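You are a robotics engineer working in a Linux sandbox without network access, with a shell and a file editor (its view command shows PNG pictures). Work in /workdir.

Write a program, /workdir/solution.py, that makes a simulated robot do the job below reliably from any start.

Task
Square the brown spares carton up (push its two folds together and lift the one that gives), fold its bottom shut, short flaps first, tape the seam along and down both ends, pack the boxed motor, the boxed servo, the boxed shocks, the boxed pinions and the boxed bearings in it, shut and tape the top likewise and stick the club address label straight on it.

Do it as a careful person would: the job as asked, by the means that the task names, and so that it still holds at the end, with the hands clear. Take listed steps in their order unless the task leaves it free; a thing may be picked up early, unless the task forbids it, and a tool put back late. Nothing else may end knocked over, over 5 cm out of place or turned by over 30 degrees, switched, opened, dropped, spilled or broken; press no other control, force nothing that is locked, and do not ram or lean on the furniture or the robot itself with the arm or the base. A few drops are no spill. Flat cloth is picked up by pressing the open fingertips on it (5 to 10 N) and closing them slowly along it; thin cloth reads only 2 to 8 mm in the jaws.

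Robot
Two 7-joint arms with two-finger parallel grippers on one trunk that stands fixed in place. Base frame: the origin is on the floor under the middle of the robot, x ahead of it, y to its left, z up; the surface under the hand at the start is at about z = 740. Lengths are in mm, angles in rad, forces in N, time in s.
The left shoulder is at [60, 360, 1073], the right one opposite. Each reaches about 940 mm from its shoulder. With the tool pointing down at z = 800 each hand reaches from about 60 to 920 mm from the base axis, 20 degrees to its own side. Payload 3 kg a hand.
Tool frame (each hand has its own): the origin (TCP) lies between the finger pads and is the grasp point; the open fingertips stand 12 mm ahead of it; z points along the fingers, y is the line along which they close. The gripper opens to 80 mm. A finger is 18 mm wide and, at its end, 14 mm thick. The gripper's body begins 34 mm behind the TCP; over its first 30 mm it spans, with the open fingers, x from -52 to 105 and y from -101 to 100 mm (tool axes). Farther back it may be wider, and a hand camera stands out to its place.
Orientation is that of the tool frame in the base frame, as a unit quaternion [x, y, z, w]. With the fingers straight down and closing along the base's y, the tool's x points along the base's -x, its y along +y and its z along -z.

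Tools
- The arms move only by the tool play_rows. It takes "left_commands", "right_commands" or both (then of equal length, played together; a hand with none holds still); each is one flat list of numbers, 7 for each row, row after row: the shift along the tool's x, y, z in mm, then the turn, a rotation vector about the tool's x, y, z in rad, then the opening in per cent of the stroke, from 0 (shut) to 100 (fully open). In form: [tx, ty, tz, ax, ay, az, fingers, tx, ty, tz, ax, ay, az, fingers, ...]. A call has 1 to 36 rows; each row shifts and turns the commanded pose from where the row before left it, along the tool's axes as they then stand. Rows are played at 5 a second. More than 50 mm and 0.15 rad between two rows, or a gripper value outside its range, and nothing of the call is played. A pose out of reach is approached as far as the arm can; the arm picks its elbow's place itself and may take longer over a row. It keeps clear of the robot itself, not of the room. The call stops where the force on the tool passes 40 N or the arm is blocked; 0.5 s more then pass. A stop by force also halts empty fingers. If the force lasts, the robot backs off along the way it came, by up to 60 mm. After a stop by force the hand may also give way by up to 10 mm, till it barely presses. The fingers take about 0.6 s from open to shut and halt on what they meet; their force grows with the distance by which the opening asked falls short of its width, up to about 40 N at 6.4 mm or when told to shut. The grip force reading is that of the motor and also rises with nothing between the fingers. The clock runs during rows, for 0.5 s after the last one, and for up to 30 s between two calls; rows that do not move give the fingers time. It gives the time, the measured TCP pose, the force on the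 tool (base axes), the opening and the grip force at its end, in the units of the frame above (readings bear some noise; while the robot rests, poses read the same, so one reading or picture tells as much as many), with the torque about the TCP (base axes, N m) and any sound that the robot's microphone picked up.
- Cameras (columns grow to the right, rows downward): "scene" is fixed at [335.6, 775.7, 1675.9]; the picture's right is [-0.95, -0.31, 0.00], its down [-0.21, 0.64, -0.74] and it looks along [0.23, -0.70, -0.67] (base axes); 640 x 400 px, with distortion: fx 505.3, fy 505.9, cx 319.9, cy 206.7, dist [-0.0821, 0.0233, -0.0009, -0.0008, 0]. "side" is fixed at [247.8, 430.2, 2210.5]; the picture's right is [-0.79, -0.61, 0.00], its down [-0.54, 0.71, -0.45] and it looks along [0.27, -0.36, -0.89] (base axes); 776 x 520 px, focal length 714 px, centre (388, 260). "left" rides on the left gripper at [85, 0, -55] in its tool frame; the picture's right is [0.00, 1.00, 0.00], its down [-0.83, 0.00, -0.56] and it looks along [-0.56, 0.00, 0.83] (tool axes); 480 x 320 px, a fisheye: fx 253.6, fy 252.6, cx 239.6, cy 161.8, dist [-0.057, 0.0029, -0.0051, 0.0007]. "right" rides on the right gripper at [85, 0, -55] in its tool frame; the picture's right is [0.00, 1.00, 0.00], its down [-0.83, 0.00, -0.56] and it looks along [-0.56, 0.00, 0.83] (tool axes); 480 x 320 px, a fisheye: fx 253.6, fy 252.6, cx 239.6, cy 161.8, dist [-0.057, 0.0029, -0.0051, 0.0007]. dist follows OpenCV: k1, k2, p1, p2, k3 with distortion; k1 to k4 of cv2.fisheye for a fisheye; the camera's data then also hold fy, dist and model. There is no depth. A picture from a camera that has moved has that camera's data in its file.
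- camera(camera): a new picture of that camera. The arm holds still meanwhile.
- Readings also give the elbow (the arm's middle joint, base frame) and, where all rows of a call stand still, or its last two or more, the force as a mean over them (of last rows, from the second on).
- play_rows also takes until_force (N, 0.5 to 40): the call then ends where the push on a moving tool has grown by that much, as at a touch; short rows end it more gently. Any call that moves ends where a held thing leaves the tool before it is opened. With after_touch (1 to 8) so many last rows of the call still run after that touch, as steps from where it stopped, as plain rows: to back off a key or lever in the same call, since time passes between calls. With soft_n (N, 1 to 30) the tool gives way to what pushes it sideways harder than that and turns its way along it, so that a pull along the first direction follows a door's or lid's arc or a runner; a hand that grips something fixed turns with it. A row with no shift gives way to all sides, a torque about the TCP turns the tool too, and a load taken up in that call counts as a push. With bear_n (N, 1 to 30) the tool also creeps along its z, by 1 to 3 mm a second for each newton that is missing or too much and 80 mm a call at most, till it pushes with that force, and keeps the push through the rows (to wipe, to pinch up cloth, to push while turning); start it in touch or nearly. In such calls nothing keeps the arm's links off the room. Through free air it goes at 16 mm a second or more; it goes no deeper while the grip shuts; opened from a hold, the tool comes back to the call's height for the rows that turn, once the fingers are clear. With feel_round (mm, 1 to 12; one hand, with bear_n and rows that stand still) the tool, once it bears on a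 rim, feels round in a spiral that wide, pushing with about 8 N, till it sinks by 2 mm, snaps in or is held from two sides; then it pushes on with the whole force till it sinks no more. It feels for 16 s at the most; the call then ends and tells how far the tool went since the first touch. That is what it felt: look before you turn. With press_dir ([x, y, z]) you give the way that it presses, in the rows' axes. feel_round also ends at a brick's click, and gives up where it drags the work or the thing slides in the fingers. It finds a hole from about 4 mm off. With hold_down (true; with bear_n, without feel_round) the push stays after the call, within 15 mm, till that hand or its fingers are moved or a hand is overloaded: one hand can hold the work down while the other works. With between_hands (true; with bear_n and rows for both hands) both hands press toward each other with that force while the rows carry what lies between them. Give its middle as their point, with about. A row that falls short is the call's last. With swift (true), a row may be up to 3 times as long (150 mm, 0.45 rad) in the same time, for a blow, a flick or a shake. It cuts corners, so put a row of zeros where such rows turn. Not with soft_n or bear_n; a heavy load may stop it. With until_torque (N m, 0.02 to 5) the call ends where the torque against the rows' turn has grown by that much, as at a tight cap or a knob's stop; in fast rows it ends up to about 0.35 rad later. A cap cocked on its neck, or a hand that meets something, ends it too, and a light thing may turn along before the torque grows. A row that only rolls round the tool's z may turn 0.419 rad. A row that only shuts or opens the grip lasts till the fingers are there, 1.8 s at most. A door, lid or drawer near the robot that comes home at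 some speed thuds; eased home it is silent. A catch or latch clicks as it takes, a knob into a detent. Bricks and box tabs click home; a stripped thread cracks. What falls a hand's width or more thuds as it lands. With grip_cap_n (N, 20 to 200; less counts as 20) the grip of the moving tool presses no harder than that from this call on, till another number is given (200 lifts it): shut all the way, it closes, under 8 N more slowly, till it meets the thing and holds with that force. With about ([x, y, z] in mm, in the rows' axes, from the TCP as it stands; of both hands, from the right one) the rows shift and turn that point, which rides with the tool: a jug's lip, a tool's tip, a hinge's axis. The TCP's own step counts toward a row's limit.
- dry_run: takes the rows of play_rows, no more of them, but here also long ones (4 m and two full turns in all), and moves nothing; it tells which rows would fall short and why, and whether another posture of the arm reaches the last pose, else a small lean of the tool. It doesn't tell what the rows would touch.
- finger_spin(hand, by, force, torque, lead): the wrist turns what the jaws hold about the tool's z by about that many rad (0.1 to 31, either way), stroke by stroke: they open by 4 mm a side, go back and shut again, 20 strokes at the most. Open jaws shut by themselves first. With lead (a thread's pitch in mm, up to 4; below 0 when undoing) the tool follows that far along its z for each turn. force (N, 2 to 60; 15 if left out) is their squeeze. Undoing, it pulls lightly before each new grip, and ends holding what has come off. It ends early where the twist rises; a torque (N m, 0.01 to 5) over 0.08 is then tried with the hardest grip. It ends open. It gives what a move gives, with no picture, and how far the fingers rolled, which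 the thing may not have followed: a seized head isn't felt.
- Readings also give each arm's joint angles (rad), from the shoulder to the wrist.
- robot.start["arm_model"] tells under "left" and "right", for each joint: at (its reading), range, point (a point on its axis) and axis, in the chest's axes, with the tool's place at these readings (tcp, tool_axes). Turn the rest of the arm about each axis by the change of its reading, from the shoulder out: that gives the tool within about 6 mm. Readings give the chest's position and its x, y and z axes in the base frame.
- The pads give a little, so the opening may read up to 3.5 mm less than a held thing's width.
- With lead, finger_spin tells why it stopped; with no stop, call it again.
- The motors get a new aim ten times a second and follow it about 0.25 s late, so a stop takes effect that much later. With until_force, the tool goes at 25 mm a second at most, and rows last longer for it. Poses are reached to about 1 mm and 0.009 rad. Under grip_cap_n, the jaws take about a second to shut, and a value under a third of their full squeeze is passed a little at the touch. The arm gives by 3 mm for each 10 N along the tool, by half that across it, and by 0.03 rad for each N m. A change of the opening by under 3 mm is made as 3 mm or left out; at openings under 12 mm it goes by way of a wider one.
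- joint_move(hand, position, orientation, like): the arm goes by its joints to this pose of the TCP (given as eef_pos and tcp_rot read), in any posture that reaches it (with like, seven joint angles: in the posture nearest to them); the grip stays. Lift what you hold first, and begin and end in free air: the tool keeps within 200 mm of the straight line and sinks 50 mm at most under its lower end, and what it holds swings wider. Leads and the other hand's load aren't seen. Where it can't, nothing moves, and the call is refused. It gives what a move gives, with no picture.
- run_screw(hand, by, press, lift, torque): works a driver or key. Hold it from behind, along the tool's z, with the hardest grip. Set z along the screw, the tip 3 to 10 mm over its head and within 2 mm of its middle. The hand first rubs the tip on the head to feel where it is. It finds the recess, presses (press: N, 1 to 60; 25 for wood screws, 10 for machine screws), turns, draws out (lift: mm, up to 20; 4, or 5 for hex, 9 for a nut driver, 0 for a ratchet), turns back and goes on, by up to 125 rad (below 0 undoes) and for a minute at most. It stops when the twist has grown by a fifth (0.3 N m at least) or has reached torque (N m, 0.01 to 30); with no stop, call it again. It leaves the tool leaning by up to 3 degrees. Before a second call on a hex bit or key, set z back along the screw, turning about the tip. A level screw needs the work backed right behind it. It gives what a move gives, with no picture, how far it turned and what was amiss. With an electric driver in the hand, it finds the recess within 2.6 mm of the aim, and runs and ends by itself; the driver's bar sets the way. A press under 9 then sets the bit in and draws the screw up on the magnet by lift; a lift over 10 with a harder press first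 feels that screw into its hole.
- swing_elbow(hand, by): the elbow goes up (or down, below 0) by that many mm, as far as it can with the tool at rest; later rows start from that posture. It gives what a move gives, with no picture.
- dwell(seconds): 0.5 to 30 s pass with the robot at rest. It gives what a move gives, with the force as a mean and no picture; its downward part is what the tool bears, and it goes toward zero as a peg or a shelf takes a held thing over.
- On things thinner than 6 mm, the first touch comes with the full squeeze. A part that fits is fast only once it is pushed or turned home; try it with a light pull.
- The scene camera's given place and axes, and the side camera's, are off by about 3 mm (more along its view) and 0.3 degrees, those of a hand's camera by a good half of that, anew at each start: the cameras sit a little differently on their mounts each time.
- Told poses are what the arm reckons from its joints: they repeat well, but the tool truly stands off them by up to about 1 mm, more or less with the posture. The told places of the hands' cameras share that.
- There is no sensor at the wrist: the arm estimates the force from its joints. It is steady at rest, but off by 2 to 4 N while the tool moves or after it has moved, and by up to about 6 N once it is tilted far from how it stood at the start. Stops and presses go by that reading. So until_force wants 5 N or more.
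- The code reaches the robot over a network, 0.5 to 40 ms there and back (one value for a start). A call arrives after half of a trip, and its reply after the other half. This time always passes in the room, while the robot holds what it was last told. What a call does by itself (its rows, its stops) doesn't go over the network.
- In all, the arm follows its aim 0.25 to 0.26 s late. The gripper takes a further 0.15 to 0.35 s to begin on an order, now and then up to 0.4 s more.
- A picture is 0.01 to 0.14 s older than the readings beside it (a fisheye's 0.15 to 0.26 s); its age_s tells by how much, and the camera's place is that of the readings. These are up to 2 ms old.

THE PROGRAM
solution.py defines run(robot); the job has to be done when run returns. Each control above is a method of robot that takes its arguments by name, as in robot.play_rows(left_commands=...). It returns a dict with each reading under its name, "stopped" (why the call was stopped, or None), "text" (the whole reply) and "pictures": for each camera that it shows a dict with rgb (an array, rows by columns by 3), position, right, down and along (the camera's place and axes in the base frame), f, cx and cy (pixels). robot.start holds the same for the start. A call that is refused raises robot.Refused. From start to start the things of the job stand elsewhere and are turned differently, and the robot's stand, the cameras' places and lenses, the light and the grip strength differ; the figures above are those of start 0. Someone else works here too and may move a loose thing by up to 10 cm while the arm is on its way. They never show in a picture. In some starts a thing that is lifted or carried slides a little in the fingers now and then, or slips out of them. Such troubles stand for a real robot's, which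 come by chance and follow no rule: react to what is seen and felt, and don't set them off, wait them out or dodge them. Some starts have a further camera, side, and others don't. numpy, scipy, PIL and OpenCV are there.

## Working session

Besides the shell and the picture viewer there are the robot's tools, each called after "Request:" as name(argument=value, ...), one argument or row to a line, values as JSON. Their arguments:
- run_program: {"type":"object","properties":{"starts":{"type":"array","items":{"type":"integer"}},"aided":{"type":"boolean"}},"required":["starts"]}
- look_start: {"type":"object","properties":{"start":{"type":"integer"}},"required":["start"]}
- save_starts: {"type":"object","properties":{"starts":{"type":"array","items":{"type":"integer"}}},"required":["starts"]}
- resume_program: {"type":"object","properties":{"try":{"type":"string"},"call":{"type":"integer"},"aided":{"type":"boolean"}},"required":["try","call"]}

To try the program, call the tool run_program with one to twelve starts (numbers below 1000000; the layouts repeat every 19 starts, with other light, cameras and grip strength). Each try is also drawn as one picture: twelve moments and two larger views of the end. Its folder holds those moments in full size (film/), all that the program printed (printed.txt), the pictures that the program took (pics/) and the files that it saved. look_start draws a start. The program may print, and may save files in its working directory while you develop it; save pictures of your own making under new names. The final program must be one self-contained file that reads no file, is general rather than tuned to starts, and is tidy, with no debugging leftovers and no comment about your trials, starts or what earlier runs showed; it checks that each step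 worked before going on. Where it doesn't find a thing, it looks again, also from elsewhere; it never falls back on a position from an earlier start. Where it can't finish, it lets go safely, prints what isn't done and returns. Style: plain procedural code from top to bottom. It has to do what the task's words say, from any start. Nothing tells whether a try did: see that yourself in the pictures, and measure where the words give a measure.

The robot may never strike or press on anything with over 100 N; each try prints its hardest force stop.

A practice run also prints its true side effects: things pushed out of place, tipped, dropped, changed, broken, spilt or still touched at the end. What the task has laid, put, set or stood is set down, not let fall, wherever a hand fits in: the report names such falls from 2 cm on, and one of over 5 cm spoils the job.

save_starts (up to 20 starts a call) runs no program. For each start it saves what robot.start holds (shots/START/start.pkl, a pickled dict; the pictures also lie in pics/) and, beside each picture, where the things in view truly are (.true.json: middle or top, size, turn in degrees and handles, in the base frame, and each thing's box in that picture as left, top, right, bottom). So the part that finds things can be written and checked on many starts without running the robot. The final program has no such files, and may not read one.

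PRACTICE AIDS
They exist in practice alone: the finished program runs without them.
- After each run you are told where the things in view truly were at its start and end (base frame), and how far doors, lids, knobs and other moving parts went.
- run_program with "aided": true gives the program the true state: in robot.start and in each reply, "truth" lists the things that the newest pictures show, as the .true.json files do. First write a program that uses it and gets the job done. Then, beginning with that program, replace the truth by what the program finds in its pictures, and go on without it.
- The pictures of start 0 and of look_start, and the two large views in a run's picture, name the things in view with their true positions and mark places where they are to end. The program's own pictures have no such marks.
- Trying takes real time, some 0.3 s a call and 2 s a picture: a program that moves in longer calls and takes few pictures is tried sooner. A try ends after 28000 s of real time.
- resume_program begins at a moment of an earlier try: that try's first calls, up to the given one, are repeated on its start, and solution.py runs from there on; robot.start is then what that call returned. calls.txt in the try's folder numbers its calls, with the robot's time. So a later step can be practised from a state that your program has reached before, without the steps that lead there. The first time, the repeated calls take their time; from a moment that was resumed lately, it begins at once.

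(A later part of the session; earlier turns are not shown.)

```bash
cd /workdir && ls && wc -l base.py see.py steps.py plan.py dev.py && cat mk.sh
```

```text
__pycache__
base.py
bench.py
cases.pkl
cset.py
dev.py
e1.py
exp.py
exp_keep.py
exp_label.py
exp_pack.py
fake.py
g1.py
g10.py
g2.py
g3.py
g4.py
g5.py
g6.py
g7.py
g8.py
g9.py
ik.py
kin.py
last.py
lastm.sh
lg.sh
mk.sh
mont.py
newfit.py
o1.txt
o2.txt
old
ov.py
pics
plan.py
pv.py
runs
see.py
see_old.py
sf.py
shots
sim.py
simall.sh
sl.sh
solution.py
start0
steps.py
sweep.py
t.py
t1.py
t2.py
t3.py
t4.py
t5.py
t6.py
t7.py
things.py
tl.sh
tv.py
v
vis.py
x.sh
  249 base.py
  251 see.py
  383 steps.py
  552 plan.py
  111 dev.py
 1546 total
#!/bin/bash
# ./mk.sh [run_folder stage] ; env EXTRA = python line appended
cd /workdir; cat base.py see.py steps.py plan.py dev.py > solution.py
if [ -n "$1" ]; then echo "RESUME = ('$1', $2)" >> solution.py; grep "^== $2 " runs/$1/log.txt; fi
echo "$EXTRA" >> solution.py
python3 -m py_compile solution.py
```

```bash
cd /workdir && cat base.py plan.py
```

```text
"""Make up the spares carton, pack the five boxes in it, tape it shut and label it.

Lengths are in mm and angles in degrees. A pose is a point and a matrix whose columns are the tool's axes.
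"""
from contextlib import suppress

import cv2
import numpy as np
from numpy.linalg import norm
from scipy.spatial.distance import cdist
from scipy.spatial.transform import Rotation as Rot

X, Y, Z = np.eye(3)
TABLE = 740.0
HANDS = ('left', 'right')
SIDE = {'left': 1, 'right': -1}
S = {}


class Failed(Exception):
    """A step cannot be finished."""


class Missed(Exception):
    """A move did not go as planned, so the hands draw back and the step is tried anew."""


class Short(Missed):
    """The arm has not got to where it was sent."""


# Geometry

def unit(v):
    v = np.asarray(v, float)
    return v / norm(v)


def rot(axis, deg):
    return Rot.from_rotvec(unit(axis) * np.radians(deg)).as_matrix()


def sin(deg):
    return np.sin(np.radians(deg))


def cos(deg):
    return np.cos(np.radians(deg))


def heading(deg):
    return np.array([cos(deg), sin(deg), 0.0])


def wrap(deg, period=360.0):
    return (deg + period / 2) % period - period / 2


def tool(z, x):
    """Tool axes with the fingers along z and the camera toward x."""
    z = unit(z)
    x = unit(np.asarray(x, float) - z * np.dot(x, z))
    return np.column_stack([x, np.cross(z, x), z])


def at(point, R, offset):
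    """The pose that puts the tool's point `offset` on `point`."""
    return np.asarray(point, float) - R @ np.asarray(offset, float), R


DOWN = tool(-Z, -X)


# Moving the arms

def begin(robot):
    S.update(robot=robot, read=robot.start, heard=[], held=None, aim={}, grip={}, model=robot.start.get('arm_model'))
    for hand in HANDS:
        S['aim'][hand] = pose(hand)
        S['grip'][hand] = min(80.0, width(hand))


def pose(hand):
    r = S['read']
    return np.array(r[hand + '_eef_pos'], float), Rot.from_quat(r[hand + '_tcp_rot']).as_matrix()


def aim(hand):
    return S['aim'][hand]


def width(hand):
    return S['read'][hand + '_gripper_width']


def force(hand):
    return np.array(S['read'][hand + '_wrist_force'], float)


def heard(reply):
    lines = [line[6:] for line in reply['text'].split('\n') if line.startswith('heard:')]
    return [sound.strip() for line in lines for sound in line.split(',')]


def between(a, b, share):
    turn = Rot.from_matrix(a[1].T @ b[1]).as_rotvec()
    return a[0] + (b[0] - a[0]) * share, a[1] @ Rot.from_rotvec(turn * share).as_matrix()


def gap(a, b):
    return norm(b[0] - a[0]), Rot.from_matrix(a[1].T @ b[1]).magnitude()


def move(left=None, right=None, speed=220.0, spin=0.7, **options):
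    """Take the hands through their poses, in step with each other, on straight lines."""
    paths = {h: ([p] if isinstance(p[0], np.ndarray) else list(p)) for h, p in zip(HANDS, (left, right)) if p is not None}
    legs = max(len(p) for p in paths.values())
    paths = {h: [aim(h)] + p + [p[-1]] * (legs - len(p)) for h, p in paths.items()}
    times = [0.0]
    for k in range(legs):
        gaps = [gap(p[k], p[k + 1]) for p in paths.values()]
        times.append(times[-1] + max(max(d / speed, a / spin, 1e-4) for d, a in gaps))
    count = max(1, int(np.ceil(times[-1] * 5)))
    marks = np.interp(np.linspace(0, times[-1], count + 1)[1:], times, np.arange(legs + 1))
    dense = {h: [between(p[min(int(m), legs - 1)], p[min(int(m), legs - 1) + 1], m - min(int(m), legs - 1))
                 for m in marks] for h, p in paths.items()}
    return play(dense, **options)


def play(dense, **options):
    """Play poses row by row. Tells whether a touch that was waited for came; any other stop is a miss."""
    count = len(next(iter(dense.values())))
    size = int(np.ceil(count / np.ceil(count / 36)))
    for first in range(0, count, size):
        commands = {}
        for hand, path in dense.items():
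            p, R = aim(hand)
            rows = []
            for q, Q in path[first:first + size]:
                rows += [*(R.T @ (q - p)), *Rot.from_matrix(R.T @ Q).as_rotvec(), S['grip'][hand] / 0.8]
                p, R = q, Q
            commands[hand + '_commands'] = [float(v) for v in rows]
            S['aim'][hand] = p, R
        S['read'] = reply = S['robot'].play_rows(**commands, **options)
        S['heard'] += heard(reply)
        if reply['stopped']:
            S['aim'] = {hand: pose(hand) for hand in HANDS}
            if 'until_force' in options:
                return True
            raise Missed(reply['stopped'])
        if 'out of reach' in reply['text']:
            short = max(gap(aim(hand), pose(hand))[0] for hand in dense) > 12
            S['aim'].update({hand: pose(hand) for hand in dense if short or hand + ' hand out of reach' in reply['text']})
            if short:
                raise Short('out of reach')
    return False


def wait(seconds):
    S['read'] = S['robot'].dwell(seconds=seconds)


def go(hand, target, **options):
    return move(**{hand: target}, **options)


def shifted(hand, by):
    return aim(hand)[0] + by, aim(hand)[1]


def lift_hands(height=1010):
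    if min(aim(hand)[0][2] for hand in HANDS) < height:
        with suppress(Short):
            move(*[shifted(hand, max(0, height - aim(hand)[0][2]) * Z) for hand in HANDS])


def jaws(left=None, right=None):
    """Set the openings in mm and wait for the fingers."""
    asked = {h: w for h, w in zip(HANDS, (left, right)) if w is not None}
    S['grip'].update(asked)
    play({h: [aim(h)] * 4 for h in asked})


def holding():
    return S['held'] and S['held'][1] < width(S['held'][0]) < S['held'][2]


def grasp(hand, least, most, put_back):
    """Shut the fingers on a thing whose width lies in this range, and note how to set it down after a miss."""
    jaws(**{hand: 0})
    S['held'] = hand, least, most, put_back
    if not holding():
        raise Missed('the fingers hold nothing')


def let_go(hand, opening):
    S['held'] = None
    jaws(**{hand: opening})


def arm(hand, angles):
    """The tool's pose and the arm's Jacobian at these joint angles."""
    model = S['model'][hand]
    R, t, points, axes = np.eye(3), np.array(S['read']['chest position'], float), [], []
    for point, axis, turn in zip(model['point'], model['axis'], np.subtract(angles, model['at'])):
        points.append(R @ point + t)
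        axes.append(R @ axis)
        R = R @ rot(axis, np.degrees(turn))
        t = points[-1] - R @ point
    tcp = R @ model['tcp'] + t
    return tcp, R @ np.transpose(model['tool_axes']), np.hstack([np.cross(axes, tcp - points) / 300, axes]).T


def route(hand, target, steps=24):
    """A straight way to a pose on which the wrist rolls the way round that its range allows."""
    p, R = aim(hand)
    normal = np.cross(R[:, 2], target[1][:, 2])
    tilt = normal / max(norm(normal), 1e-9) * np.arctan2(norm(normal), R[:, 2] @ target[1][:, 2])
    left_over = (Rot.from_rotvec(tilt).as_matrix() @ R).T @ target[1]
    roll = np.degrees(np.arctan2(left_over[1, 0], left_over[0, 0]))
    way = lambda roll: [(p + (target[0] - p) * s, Rot.from_rotvec(tilt * s).as_matrix() @ R @ rot(Z, roll * s))
                        for s in np.linspace(0, 1, steps + 1)[1:]]
    angles = np.array(S['read'][hand + '_joint angles'], float)
    for q, Q in way(roll):
        tcp, axes, J = arm(hand, angles)
        error = np.r_[(q - tcp) / 300, Rot.from_matrix(Q @ axes.T).as_rotvec()]
        angles += J.T @ np.linalg.solve(J @ J.T + 1e-3 * np.eye(6), error)
    turns = round((angles[6] - np.mean(S['model'][hand]['range'][6])) / (2 * np.pi))
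    return way(roll - 360 * turns * np.sign(arm(hand, angles)[2][3:, 6] @ target[1][:, 2]))


def travel(left=None, right=None, **options):
    """Go through free air to these poses."""
    return move(*[None if p is None else route(h, p) for h, p in zip(HANDS, (left, right))], **options)


def posture(hand, target, like):
    """Go to a pose by the joints, so that the arm stands about like these angles."""
    with suppress(S['robot'].Refused):
        S['read'] = S['robot'].joint_move(hand=hand, position=target[0].tolist(), orientation=Rot.from_matrix(target[1]).as_quat().tolist(), like=like)
        S['aim'][hand] = pose(hand)


def camera_pose(eye, target, top):
    """The tool pose that puts the hand's camera at `eye`, looking at `target`, the picture's top toward `top`."""
    along = unit(np.asarray(target, float) - eye)
    down = unit(-np.asarray(top, float) + along * np.dot(top, along))
    R = tool(0.827 * along - 0.562 * down, -0.562 * along - 0.827 * down)
    return at(eye, R, [85, 0, -55])


# Looking round, and recovering

def photos(*hands):
    wait(0.5)
    return [develop(S['robot'].camera(camera=hand)['pictures'][hand]) for hand in hands]


def resting(hand):
    return np.array([480, S['work'][1] + SIDE[hand] * 290, 1080])


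def rest():
    """Both hands up, open and back on their own sides, with the elbows in an easy posture."""
    lift_hands()
    S['grip'].update(left=80, right=80)
    poses = [(resting(hand), tool(-Z, heading(SIDE[hand] * 135))) for hand in HANDS]
    with suppress(Short):
        travel(*poses)
    for hand, (p, R) in zip(HANDS, poses):
        if abs(S['read'][hand + '_joint angles'][2]) > 0.7 or norm(aim(hand)[0] - p) > 10:
            posture(hand, (p, R), [0, -0.2, 0, 2.3, 0, 0.9, -0.8])


def draw_back():
    """Get the hands clear after a miss, and set down what they still hold."""
    if not holding():
        S['held'] = None
        jaws(*[S['grip'][hand] or 50 for hand in HANDS])
    with suppress(Short):
        move(*[shifted(hand, 10 * Z - 20 * aim(hand)[1][:, 2]) for hand in HANDS], speed=60)
    lift_hands()
    if holding():
        S['held'][3]()
    rest()


def attempt(act, *arguments):
    """Tell whether something went through without a miss."""
    try:
        act(*arguments)
        return True
    except Missed:
        draw_back()
        return False


def survey(shift=0):
    """Four pictures that cover the table."""
    lift_hands(1080)
    S['grip'].update(left=80, right=80)
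    S['views'] = []
    for shots in ((((600, 230, 1280), (600, 80, TABLE), Y), ((600, -380, 1280), (600, -230, TABLE), -Y)),
                  (((480, 330, 1280), (540, 330, TABLE), -X), ((640, -170, 1230), (640, -70, TABLE), -Y))):
        travel(*[camera_pose(np.add(eye, shift * (X + 0.6 * Z)), target, top) for eye, target, top in shots])
        S['views'] += photos(*HANDS)
    return S['views']


def find_on_table(name, find, least, *arguments):
    """Find a thing in the pictures of the table, taking new ones from elsewhere where it does not show well."""
    for shift in (-70, -140, None):
        centre, yaw, score, *side = find(S['views'], *arguments)
        if score > least:
            return centre, yaw, *side
        if shift:
            survey(shift)
    raise Failed('the %s is not to be seen' % name)


def find_flat(views):
    return fit_carton(views, states(FLAT), (600, -150), 200, np.arange(-180, 180, 3.0))[:3]


def find_carton(candidates, near=None, yaw=None):
    """Look at the carton with both hands' cameras, and keep its pose and which of these states it is in."""
    near, yaw = S['carton'] if near is None else (near, yaw)
    lift_hands()
    S['grip'].update(left=80, right=80)
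    for higher, turn in ((0, 12), (50, 45), (-30, 90), (20, 90)):
        eye = np.array([min(near[0], 600), np.clip(near[1], -170, -40), max(1130, near[2] + 330) + higher])
        travel(*[camera_pose(eye + SIDE[hand] * 215 * Y, near - SIDE[hand] * 80 * Y, SIDE[hand] * Y) for hand in HANDS])
        S['close'] = photos(*HANDS)
        top, turned, score, state = fit_carton(S['close'], candidates, near, 110, yaw + np.arange(-turn, turn + 1, 3.0))
        if score > 5:
            sure = norm((top - near)[:2]) < 45 and abs(turned - yaw) < turn
            near, yaw = top, turned
            if sure:
                S['carton'], S['state'] = (top, turned), state
                rest()
                return top, turned
    raise Failed('the carton does not look as it should')


# Carrying the boxes. To be packed, a box is taken across its length and near its top, as the hand does not fit into the carton.

TO_PACK = (0, 180), 4
TO_PARK = (0, 90, 180, 270), 10, 1.5
TO_ROBOT = [80 * heading(way) for way in range(120, 241, 20)]


def inside(points, centre, yaw, half):
    """Which points lie over a turned rectangle."""
    return (abs(((points - centre) @ rot(Z, yaw))[..., :2]) < half).all(-1)


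def clashes(p, R, opening, name, spare=0):
    """How many points of the hand would be in something: a thing of the job, or where no picture shows bare table behind."""
    points = [block((-12, 12), [s * (opening / 2 + d) for s in (-1, 1) for d in (4, 17)], (13, -10)),
              block((-27 - spare, 0, 27 + spare), np.linspace(-106 - spare, 106 + spare, 11), (-30, -70)),
              block((-55 - spare, 68, 109 + spare), (-21 - spare, 21 + spare), (-44,))]
    points = p + np.vstack(points) @ R.T
    solids = S['solids'] + [(top, yaw, np.array(BOXES[other][1:3]) / 2 + 2) for other, (top, yaw) in S['boxes'].items() if other != name]
    with_wrist = np.vstack([points, p - 200 * R[:, 2] + block((-150, -75, 0), (-50, 0, 50), (-55,))])
    known = sum((inside(with_wrist, top, yaw, half) & (with_wrist[:, 2] < top[2])).sum() for top, yaw, half in solids)
    return 5 * known + (np.max([sample(view, 'table', points[None])[0] for view in S['views']], axis=0) < 0.5).sum()


def strain(hand, p, R):
    """How far a pose lies outside what the arm does with ease, or under the other arm; 3 and more is out of reach."""
    wrist = (p - 200 * R[:, 2] - [60, SIDE[hand] * 360, 0])[:2]
    camera = np.degrees(np.arctan2(R[1, 0], R[0, 0]) - np.arctan2(wrist[1], wrist[0]))
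    crossing = min(SIDE[hand] * (S['work'][1] - p[1]), 720 - p[0])
    failed = sum(other == hand and (np.array(gap(tried, (p, R))) < (12, 0.3)).all() for other, tried in S['tried'])
    return max(0, (340 - norm(wrist)) / 40, (norm(wrist) - 770) / 8, (crossing - 20) / 20) + 3 * (abs(wrap(camera + SIDE[hand] * 45)) < 35) + 2 * failed


def grips(name, top, yaw, turns, deep, right_cost=0):
    """Ways to take a box, so deep under its top, the freest first: cost, hand, pose and opening."""
    found, p = [(99, None, None, None)], top - min(deep, BOXES[name][3] - 18) * Z
    for hand in HANDS:
        for turn in turns:
            opening = min(80, BOXES[name][1 if turn % 180 else 2] + 18)
            for tilt in (0, 14, -14, 28):
                R = tool(-Z * cos(tilt) + heading(yaw + turn) * sin(tilt), heading(yaw + turn))
                if strain(hand, p, R) < 3:
                    liking = abs(tilt) / 20 + np.hypot(p[0] - 60, p[1] - SIDE[hand] * 360) / 2000 + right_cost * (hand == 'right')
                    found.append((clashes(p, R, opening, name) + strain(hand, p, R) + liking, hand, (p, R), opening))
    return sorted(found, key=lambda grip: grip[0])


def drags(name, top, shifts=TO_ROBOT):
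    """Ways to slide a thing under two shut fingers, the freest first: cost, hand, pose and shift."""
< truncated lines 394-462 >
...lambda: put(hand, p, R))
    S['tried'].pop()
    go(hand, shifted(hand, 20 * Z), speed=50)
    go(hand, (np.array([*p[:2], 985]), R), speed=150)
    return hand, rot(Z, -yaw) @ R, p[2]


def put(hand, p, R):
    """Lower the held box to this pose and let go."""
    travel(**{hand: (np.array([*p[:2], 985]), R)}, speed=170)
    go(hand, (p + 25 * Z, R), speed=120)
    if not holding():
        raise Missed('the box has slipped out')
    go(hand, (p, R), speed=25, until_force=8)
    let_go(hand, min(80, max(20, width(hand)) + 9))
    go(hand, (np.array([*p[:2], 985]), R), speed=150)


def in_the_way(points, margin):
    return np.any([inside(points, centre, yaw, np.add(half, margin)) for centre, yaw, half in S['zones']], axis=0)


def open_carton(centre, yaw):
    """The room that the carton takes with its flaps spread."""
    return [(centre * [1, 1, 0] + z * Z, yaw, half) for z, half in ((900, (165, 80)), (875, (110, 148)))]


def bare(name, grid):
    """Where on a grid the table is free for this box."""
    free = np.max([sample(view, 'table', grid) for view in S['views']], axis=0) > 0.5
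    for other, (centre, yaw) in S['boxes'].items():
        spot = inside(grid, centre, yaw, np.array(BOXES[other][1:3]) / 2 + 8)
        free = free | spot if other == name else free & ~spot
    return free


def parking(name, hand, held, height):
    """The nearest bare spot out of the way where the box can be set down and later taken up again, and its yaw there."""
    top = S['boxes'][name][0]
    grid = plane(np.array([550, S['work'][1] + 100, TABLE]), 550, 10.0)
    room = 10 * cv2.distanceTransform(np.uint8(bare(name, grid)), cv2.DIST_L2, 5)
    spots = grid[(room > 48) & ~in_the_way(grid, 45) & (SIDE[hand] * (grid[..., 1] - S['work'][1]) > -100)] * [1, 1, 0] + top * Z
    ways = []
    for spot in spots[np.argsort(norm(spots - top, axis=1))][::3]:
        for yaw in range(0, 360, 45):
            p, R = np.array([*spot[:2], height]), rot(Z, yaw) @ held
            cost = strain(hand, p, R) + clashes(p, R, 80, name) + clashes(p, R, 80, name, 14)
            if strain(hand, p, R) < 1 and (not ways or cost < ways[0][0]):
                ways = sorted(ways + [(cost + easiest(name, spot, yaw, *TO_PACK), spot, yaw)], key=lambda way: way[0])
        if ways and ways[0][0] < 0.65:
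            break
    if not ways:
        raise Failed('there is no room to set the boxed %s aside' % name)
    return ways[0][1:]


def park(name):
    """Set a box aside, or first draw it out of a place that is too tight for a grip."""
    S['solids'] = S['fixtures']
    looked = look_at_box(name, *TO_PARK)
    top, yaw = S['boxes'][name]
    if easiest(name, top, yaw, *TO_PARK) > 4:
        cost, hand, grip, shift = drags(name, top)[0]
        if cost < easiest(name, top, yaw, *TO_PARK):
            slide(looked, hand, grip, shift)
            S['boxes'][name] = top + shift, yaw
            return
    hand, held, height = pick(name, looked, *TO_PARK)
    S['solids'] = S['fixtures'] + open_carton(S['work'], 0)
    spot, yaw = parking(name, hand, held, height)
    put(hand, np.array([*spot[:2], height]), rot(Z, yaw) @ held)
    S['boxes'][name] = spot, yaw
    S['parked'].append(name)
    if hand == 'right':
        rest()


def pack_box(name, across, level, deep):
    """Put a box in the carton, or first set it where the hand has room to take it as it has to."""
    top, yaw = S['carton']
    S['solids'] = S['fixtures']
    looked = look_at_box(name, TO_PACK[0], deep)
    if easiest(name, *S['boxes'][name], TO_PACK[0], deep) > 5 + 10 * max(0, S['parked'].count(name) - 1):
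        rest()
        return park(name)
    hand, held, height = pick(name, looked, TO_PACK[0], deep)
    R = tool(-Z, heading(yaw + SIDE[hand] * 90)) @ tool(-Z, held[:, 0]).T @ held
    p = top + across * heading(yaw + 90)
    p[2] = max(809 + 22 * R[2, 0], level + height - TABLE + 2)
    put(hand, p, R)
    del S['boxes'][name]


# The steps of the job

def lay_out():
    """Find everything, and choose the work place: to the left of the tape gun and in good reach of both hands."""
    survey()
    S['boxes'] = {name: find_on_table('boxed ' + name, find_box, 0.5, name) for name in BOXES}
    gun, turn, _ = find_on_table('tape gun', find_gun, 0.5)
    S['home'] = gun
    S['label'] = label, along = find_on_table('label', find_label, 0.5)
    S['carton'] = centre, yaw = find_on_table('carton', find_flat, 3)
    S['goal'] = goal = np.array([min(540, gun[0] - 125), gun[1] + 255, FLAT])
    S['work'] = work = np.array([558, np.clip(goal[1] + 70, -170, -70), 0])
    S['fixtures'] = [(label + 26 * heading(along) + 4 * Z, along, (64, 63)), (label + 4 * Z, along, (61, 42)), (gun + 26 * Z, turn, (158, 68))]
    S['zones'] = [(centre + (goal - centre) * share, yaw, (172, 123)) for share in np.linspace(0, 1, 6)]
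    S['zones'] += [(goal, yaw + wrap(-90 - yaw) * share, (172, 123)) for share in np.linspace(0, 1, 10)]
    S['zones'] += [(goal + 70 * Y, 0, (115, 240)), (goal + 70 * Y, 0, (30, 290)), (work, 0, (110, 230)), (gun - 40 * X, turn, (160, 60))]
    rest()


def make_room():
    """Set aside the boxes that lie where the carton or the hands will be, or that could not be taken from beside the open carton."""
    for _ in range(20):
        S['solids'] = S['fixtures'] + open_carton(S['work'], 0)
        names = [name for name, (top, yaw) in S['boxes'].items()
                 if in_the_way(top, 36) or (name not in S['parked'] and easiest(name, top, yaw, *TO_PACK) > 0.65)]
        if not names:
            return
        S['solids'] = S['fixtures']
        attempt(park, min(names, key=lambda name: easiest(name, *S['boxes'][name], *TO_PARK)))
    raise Failed('the boxes could not be cleared from the work place')


def lay_across():
    """Slide the flat carton until its folds lie to the left and to the right of the work place."""
    goal = S['goal']
    for _ in range(7):
        centre, yaw = find_carton(states(FLAT))
        turn = np.clip(wrap(-90 - yaw), -60, 60)
        if abs(turn) < 4 and norm(goal - centre) < 12:
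            return
        if attempt(slide_flat, centre, turn, goal):
            S['carton'] = goal, yaw + turn
    raise Failed('the flat carton does not slide into place')


def square():
    for _ in range(3):
        lay_across()
        centre, yaw = S['carton']
        if attempt(square_up, centre, heading(yaw)):
            S['carton'] = centre - 70 * heading(yaw) + (TUBE - FLAT) * Z, yaw
        find_carton(states(FLAT) + states(TUBE))
        if S['state'][0] == TUBE:
            return
    raise Failed('the carton does not stay square')


def stand_up():
    """Stand the tube on its top flaps, with the seam pointing ahead."""
    work = S['work']
    for _ in range(7):
        top, yaw = S['carton']
        if S['state'][0] == TUBE:
            if attempt(roll_over, top - 74 * Z, -heading(yaw), 104, work + 861.5 * Z, (-30, 60), (25, 0), (30, 60, 50, 15)):
                S['carton'] = work + ON_FLAPS * Z, yaw
        elif abs(yaw) < 6 and norm((top - work)[:2]) < 35:
            return
        elif attempt(turn_carton, top, -heading(yaw), work + ON_FLAPS * Z):
            S['carton'] = work + ON_FLAPS * Z, 0
        find_carton(states(TUBE) + states(ON_FLAPS, skews=(-6, 0, 6)))
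    raise Failed('the carton does not stand bottom up')


def open_wide():
    """Bend the flaps out of the hands' way: the long ones, and for packing the short ones too."""
    for _ in range(6):
        (top, yaw), (rim, long, short, skew) = S['carton'], S['state']
        if long > (-60 if rim == UPRIGHT else -25):
            attempt(spread, top, heading(yaw + 90), 72, 80, *((125, 8) if rim == UPRIGHT else (95, 0.5)))
        elif rim == UPRIGHT and short > -30:
            attempt(spread_short, top, heading(yaw))
        else:
            return
        find_carton(states(rim, (-74, -46, -15), {-45, short}, (skew,)))
    raise Failed('the flaps do not stay open')


def fold():
    """Fold the short flaps, and once they stay down, the long ones."""
    tucked = False
    for _ in range(7):
        (top, yaw), (rim, long, short, skew) = S['carton'], S['state']
        if tucked and long > 20:
            return
        if tucked and short == TUCKED:
            attempt(fold_long, top, heading(yaw + 90), rim == UPRIGHT)
            find_carton(states(rim, (-74, -46, -15, 15, 46), (TUCKED,)))
        else:
            tucked = attempt(fold_short, top, heading(yaw))
            find_carton(states(rim, (long,), (-45, 0, 45, TUCKED), {skew, 0}))
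    raise Failed('the flaps do not stay folded')


def overlook_gun(centre, yaw, up):
    """Count the gun as bare table in the pictures, since the hand passes over it."""
    for view in S['views']:
        for part in (block((-158, -20), (-32, -4), (-15, 15)), block((-24, 100), (-50, 66), (-29, 29)), block((90, 160), (-68, -10), (-29, 29))):
            cv2.fillConvexPoly(view['table'], cv2.convexHull(np.int32(project(view, centre + part * [1, up, 1] @ rot(Z, yaw).T))), 1)


def slide_gun(centre, yaw, up, shift):
    slide('right', *drags('gun', gun_top(centre, yaw, up), [shift])[0][1:])


def fetch_gun(close_view):
    """Bring the gun back from where it has got to, or first tip it on its side or slide it to where its handle can be pinched."""
    survey().append(close_view)
    centre, yaw, up = find_on_table('tape gun', find_gun, 0.28)
    rest()
    if up == 0:
        away = heading(yaw + 90) * np.sign((centre - S['carton'][0]) @ heading(yaw + 90))
        return slide_gun(centre, yaw, up, 70 * away)
    overlook_gun(centre, yaw, up)
    outline, ways = centre + block(range(-150, 151, 30), (-35, 35), (-29,)) @ rot(Z, yaw).T, []
    for shift in [0 * X] + [reach * heading(way) for reach in (50, 110) for way in range(0, 360, 20)]:
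        swept = outline + np.array([shift / 2, shift])[:, None]
        blocked = (~bare('gun', swept) | inside(swept, *S['carton'], (104, 74))).sum() + 4 if shift.any() else 0
        for facing in (-1, 1):
            p, R = centre + shift + rot(Z, yaw) @ [-135, -18 * up, 0], tool(-Z, facing * up * heading(yaw))
            ways.append((clashes(p, R, 44, 'gun') + 5 * strain('right', p, R) + blocked + norm(p - S['home']) / 40, shift, p, R, facing))
    _, shift, p, R, facing = min(ways, key=lambda way: way[0])
    if shift.any():
        return slide_gun(centre, yaw, up, shift)
    hover('right', 'right', p, R, 44)
    reach_down('right', p, R)
    bring_home = lambda: hang_gun(S['home'] + [-10, 38, 0], facing)
    grasp('right', 17, 30, bring_home)
    bring_home()


def gun_at_hand():
    """Tell whether the gun lies at its place, hub up and with room for the hand beside it. Else do something about that."""
    top, yaw = S['carton']
    S['solids'] = S['fixtures'][:2] + [(top + 55 * Z, yaw, (110, 80))]
    travel(right=(S['home'] + [-40, 0, 230], DOWN))
    view, = photos('right')
    centre, turn, score, up = find_gun([view])
    if score < 0.5 or up < 1 or abs(turn) > 30 or norm(centre - S['home']) > 90:
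        attempt(fetch_gun, view)
    elif share(view, 'vivid', centre + rot(Z, turn) @ [-28, -112, 53], turn, 84, 44) > 0.03:
        overlook_gun(centre, turn, up)
        attempt(slide_gun, centre, turn, up, 38 * heading(turn + 90))
    else:
        S['gun'] = centre, turn
        return True
    return False


def use_gun():
    top, yaw = S['carton']
    hold_shut(top, heading(yaw))
    take_gun(*S['gun'])
    tape(top, heading(yaw))


def seal():
    taped = False
    for _ in range(14):
        if gun_at_hand():
            if taped:
                return rest()
            taped = attempt(use_gun)
            if taped:
                attempt(put_gun, *S['gun'])
        top, yaw = find_carton(states(S['state'][0], (TAPED, 46), (TUCKED,)))
        taped = taped and min(share(view, 'tape', top + 3 * Z, yaw, 190, 30) for view in S['close']) > 0.6
    raise Failed('the tape gun is not back at its place' if taped else 'the tape does not hold')


def turn_over():
    work = S['work']
    for _ in range(3):
        top, yaw = S['carton']
        if attempt(roll_over, top - 67 * Z, heading(yaw + 90), 74, work + 809.5 * Z, (-180, 0), (-18, 0, 25), (35, 85, 85, 25)):
            S['carton'] = work + UPRIGHT * Z, yaw
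        find_carton(states(ON_FLAPS, (TAPED,), (TUCKED,)) + states(UPRIGHT))
        if S['state'][0] == UPRIGHT:
            return
    raise Failed('the carton does not stand top up')


def pack():
    """Two piles in the middle of the carton, clear of where the short flaps swing in."""
    S['fixtures'] = S['fixtures'] + open_carton(*S['carton'])
    for name, *place in (('motor', -38, 744, 2), ('servo', 16, 744, -1), ('shocks', 16, 770, 4), ('pinions', -38, 786, 4), ('bearings', 16, 794, 4)):
        for _ in range(8):
            attempt(pack_box, name, *place)
            find_carton(states(UPRIGHT, (-72,), (-42,)))
            if name not in S['boxes']:
                break
        else:
            raise Failed('the boxed %s is not packed' % name)


def fetch_label():
    middle, yaw = S['label']
    for depth, up in ((-60, 130), (-30, 170)):
        travel(left=by_label(middle, heading(yaw), depth, up))
        seen, turned, score = find_label(photos('left'), middle, 100)
        if score > 0.45:
            break
    else:
        raise Failed('the label is not on its feeder')
    S['label'] = seen, turned
    peel_label(seen, heading(turned))
    if share(photos('left')[0], 'paper', seen, turned, 90, 56) > 0.6:
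        raise Missed('the label is still on its feeder')


def label():
    if not any(attempt(fetch_label) for _ in range(3)):
        raise Failed('the label does not come off its feeder')
    stick_label(*S['carton'])
    top, yaw = find_carton(states(UPRIGHT, (TAPED,), (TUCKED,)))
    if max(share(view, 'paper', top + LABEL_ASIDE * heading(yaw + 90), yaw, 100, 64) for view in S['close']) < 0.7:
        raise Failed('the label is not to be seen on the carton')


STEPS = [('find the things', lay_out), ('make room', make_room), ('square the carton up', square), ('stand it bottom up', stand_up),
         ('open the bottom flaps', open_wide), ('fold the bottom', fold), ('tape the bottom', seal), ('turn the carton over', turn_over),
         ('open the top flaps', open_wide), ('pack the boxes', pack), ('fold the top', fold), ('tape the top', seal), ('stick the label on', label)]


def run(robot):
    begin(robot)
    S.update(work=np.array([558, -100, 0]), parked=[], tried=[])
    for k, (_, step) in enumerate(STEPS):
        try:
            step()
        except (Failed, Missed, robot.Refused) as trouble:
            print('Stopped: %s. Not done: %s.' % (trouble, ', '.join(name for name, _ in STEPS[k:])))
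            for _ in range(3):
                try:
                    return draw_back()
                except (Missed, robot.Refused):
                    continue
            return
```

```bash
cd /workdir && sed -n 140,218p plan.py
```

```text
    return sorted(found, key=lambda grip: grip[0])


def drags(name, top, shifts=TO_ROBOT):
    """Ways to slide a thing under two shut fingers, the freest first: cost, hand, pose and shift."""
    found = []
    for shift in shifts:
        lane = top + np.linspace(0.7, 1.4, 5)[:, None] * shift + np.linspace(-0.4, 0.4, 5)[:, None, None] * np.cross(Z, shift)
        blocked = (~bare(name, lane * [1, 1, 0] + TABLE * Z)).sum()
        for hand in HANDS:
            for lean in (0, 14, 26, 36):
                for camera in range(0, 360, 15):
                    R = tool(-Z * cos(lean) - unit(shift) * sin(lean), heading(camera))
                    p, _ = at(top, R, [-9 * np.tanh(9 * R[2, 0]), -14 * np.tanh(9 * R[2, 1]), 12])
                    if strain(hand, p, R) < 3:
                        cost = sum(clashes(p + share * shift + 2 * Z, R, 0, name) for share in (0, 0.5, 1))
                        found.append((cost + blocked + strain(hand, p, R) + lean / 30, hand, (p, R), shift))
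    if not found:
        raise Failed('the %s is out of reach' % name)
    return sorted(found, key=lambda way: way[0])


def easiest(*arguments):
    """The cost of the best way to take a box."""
    return grips(*arguments)[0][0]


def look_at_box(name, *wishes):
    """Find a box anew from close by, with the hand that is likely to take it. Returns that hand."""
    top, yaw = S['boxes'][name]
    way = grips(name, top, yaw, *wishes)[0]
    _, hand, (p, R), _ = way if way[1] else drags(name, top)[0]
    S['tried'].append((hand, (p, R)))
    S['grip'][hand] = 80
    travel(**{hand: (p - 235 * R[:, 2], R)})
    go(hand, (p - 170 * R[:, 2], R))
    S['tried'].pop()
    S['views'] += photos(hand)
    seen, turned, score = find_box(S['views'][-1:], name, top, 110)
    if score < 0.6:
        rest()
        survey()
        seen, turned = find_on_table('boxed ' + name, find_box, 0.5, name)
    S['boxes'][name] = seen, turned
    if score < 0.6 or norm(seen - top) > 15:
        raise Missed('the box has moved')
    return hand


def hover(looked, hand, p, R, opening):
    """Bring a hand over a pose at a box, after the one that has looked at it."""
    if hand != looked:
        rest()
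    S['tried'].append((hand, (p, R)))
    S['grip'][hand] = opening
    if gap(aim(hand), (p - 170 * R[:, 2], R))[1] > 0.1 or hand != looked:
        travel(**{hand: (p - 235 * R[:, 2], R)})
    go(hand, [(p - 170 * R[:, 2], R), (p - 60 * R[:, 2], R)], speed=150)


def slide(looked, hand, grip, shift):
    p, R = grip
    hover(looked, hand, p, R, 1)
    drag(hand, p, R, shift, 2.5)
    rest()


def pick(name, looked, *wishes):
    """Lift a box. Returns the hand, its axes in those of the box, and the height of its grasp."""
    top, yaw = S['boxes'][name]
    _, hand, (p, R), opening = grips(name, top, yaw, *wishes)[0]
    hover(looked, hand, p, R, opening)
    reach_down(hand, p, R)
    grasp(hand, BOXES[name][1] - 6, BOXES[name][2] + 6, lambda: put(hand, p, R))
    S['tried'].pop()
    go(hand, shifted(hand, 20 * Z), speed=50)
    go(hand, (np.array([*p[:2], 985]), R), speed=150)
    return hand, rot(Z, -yaw) @ R, p[2]
```

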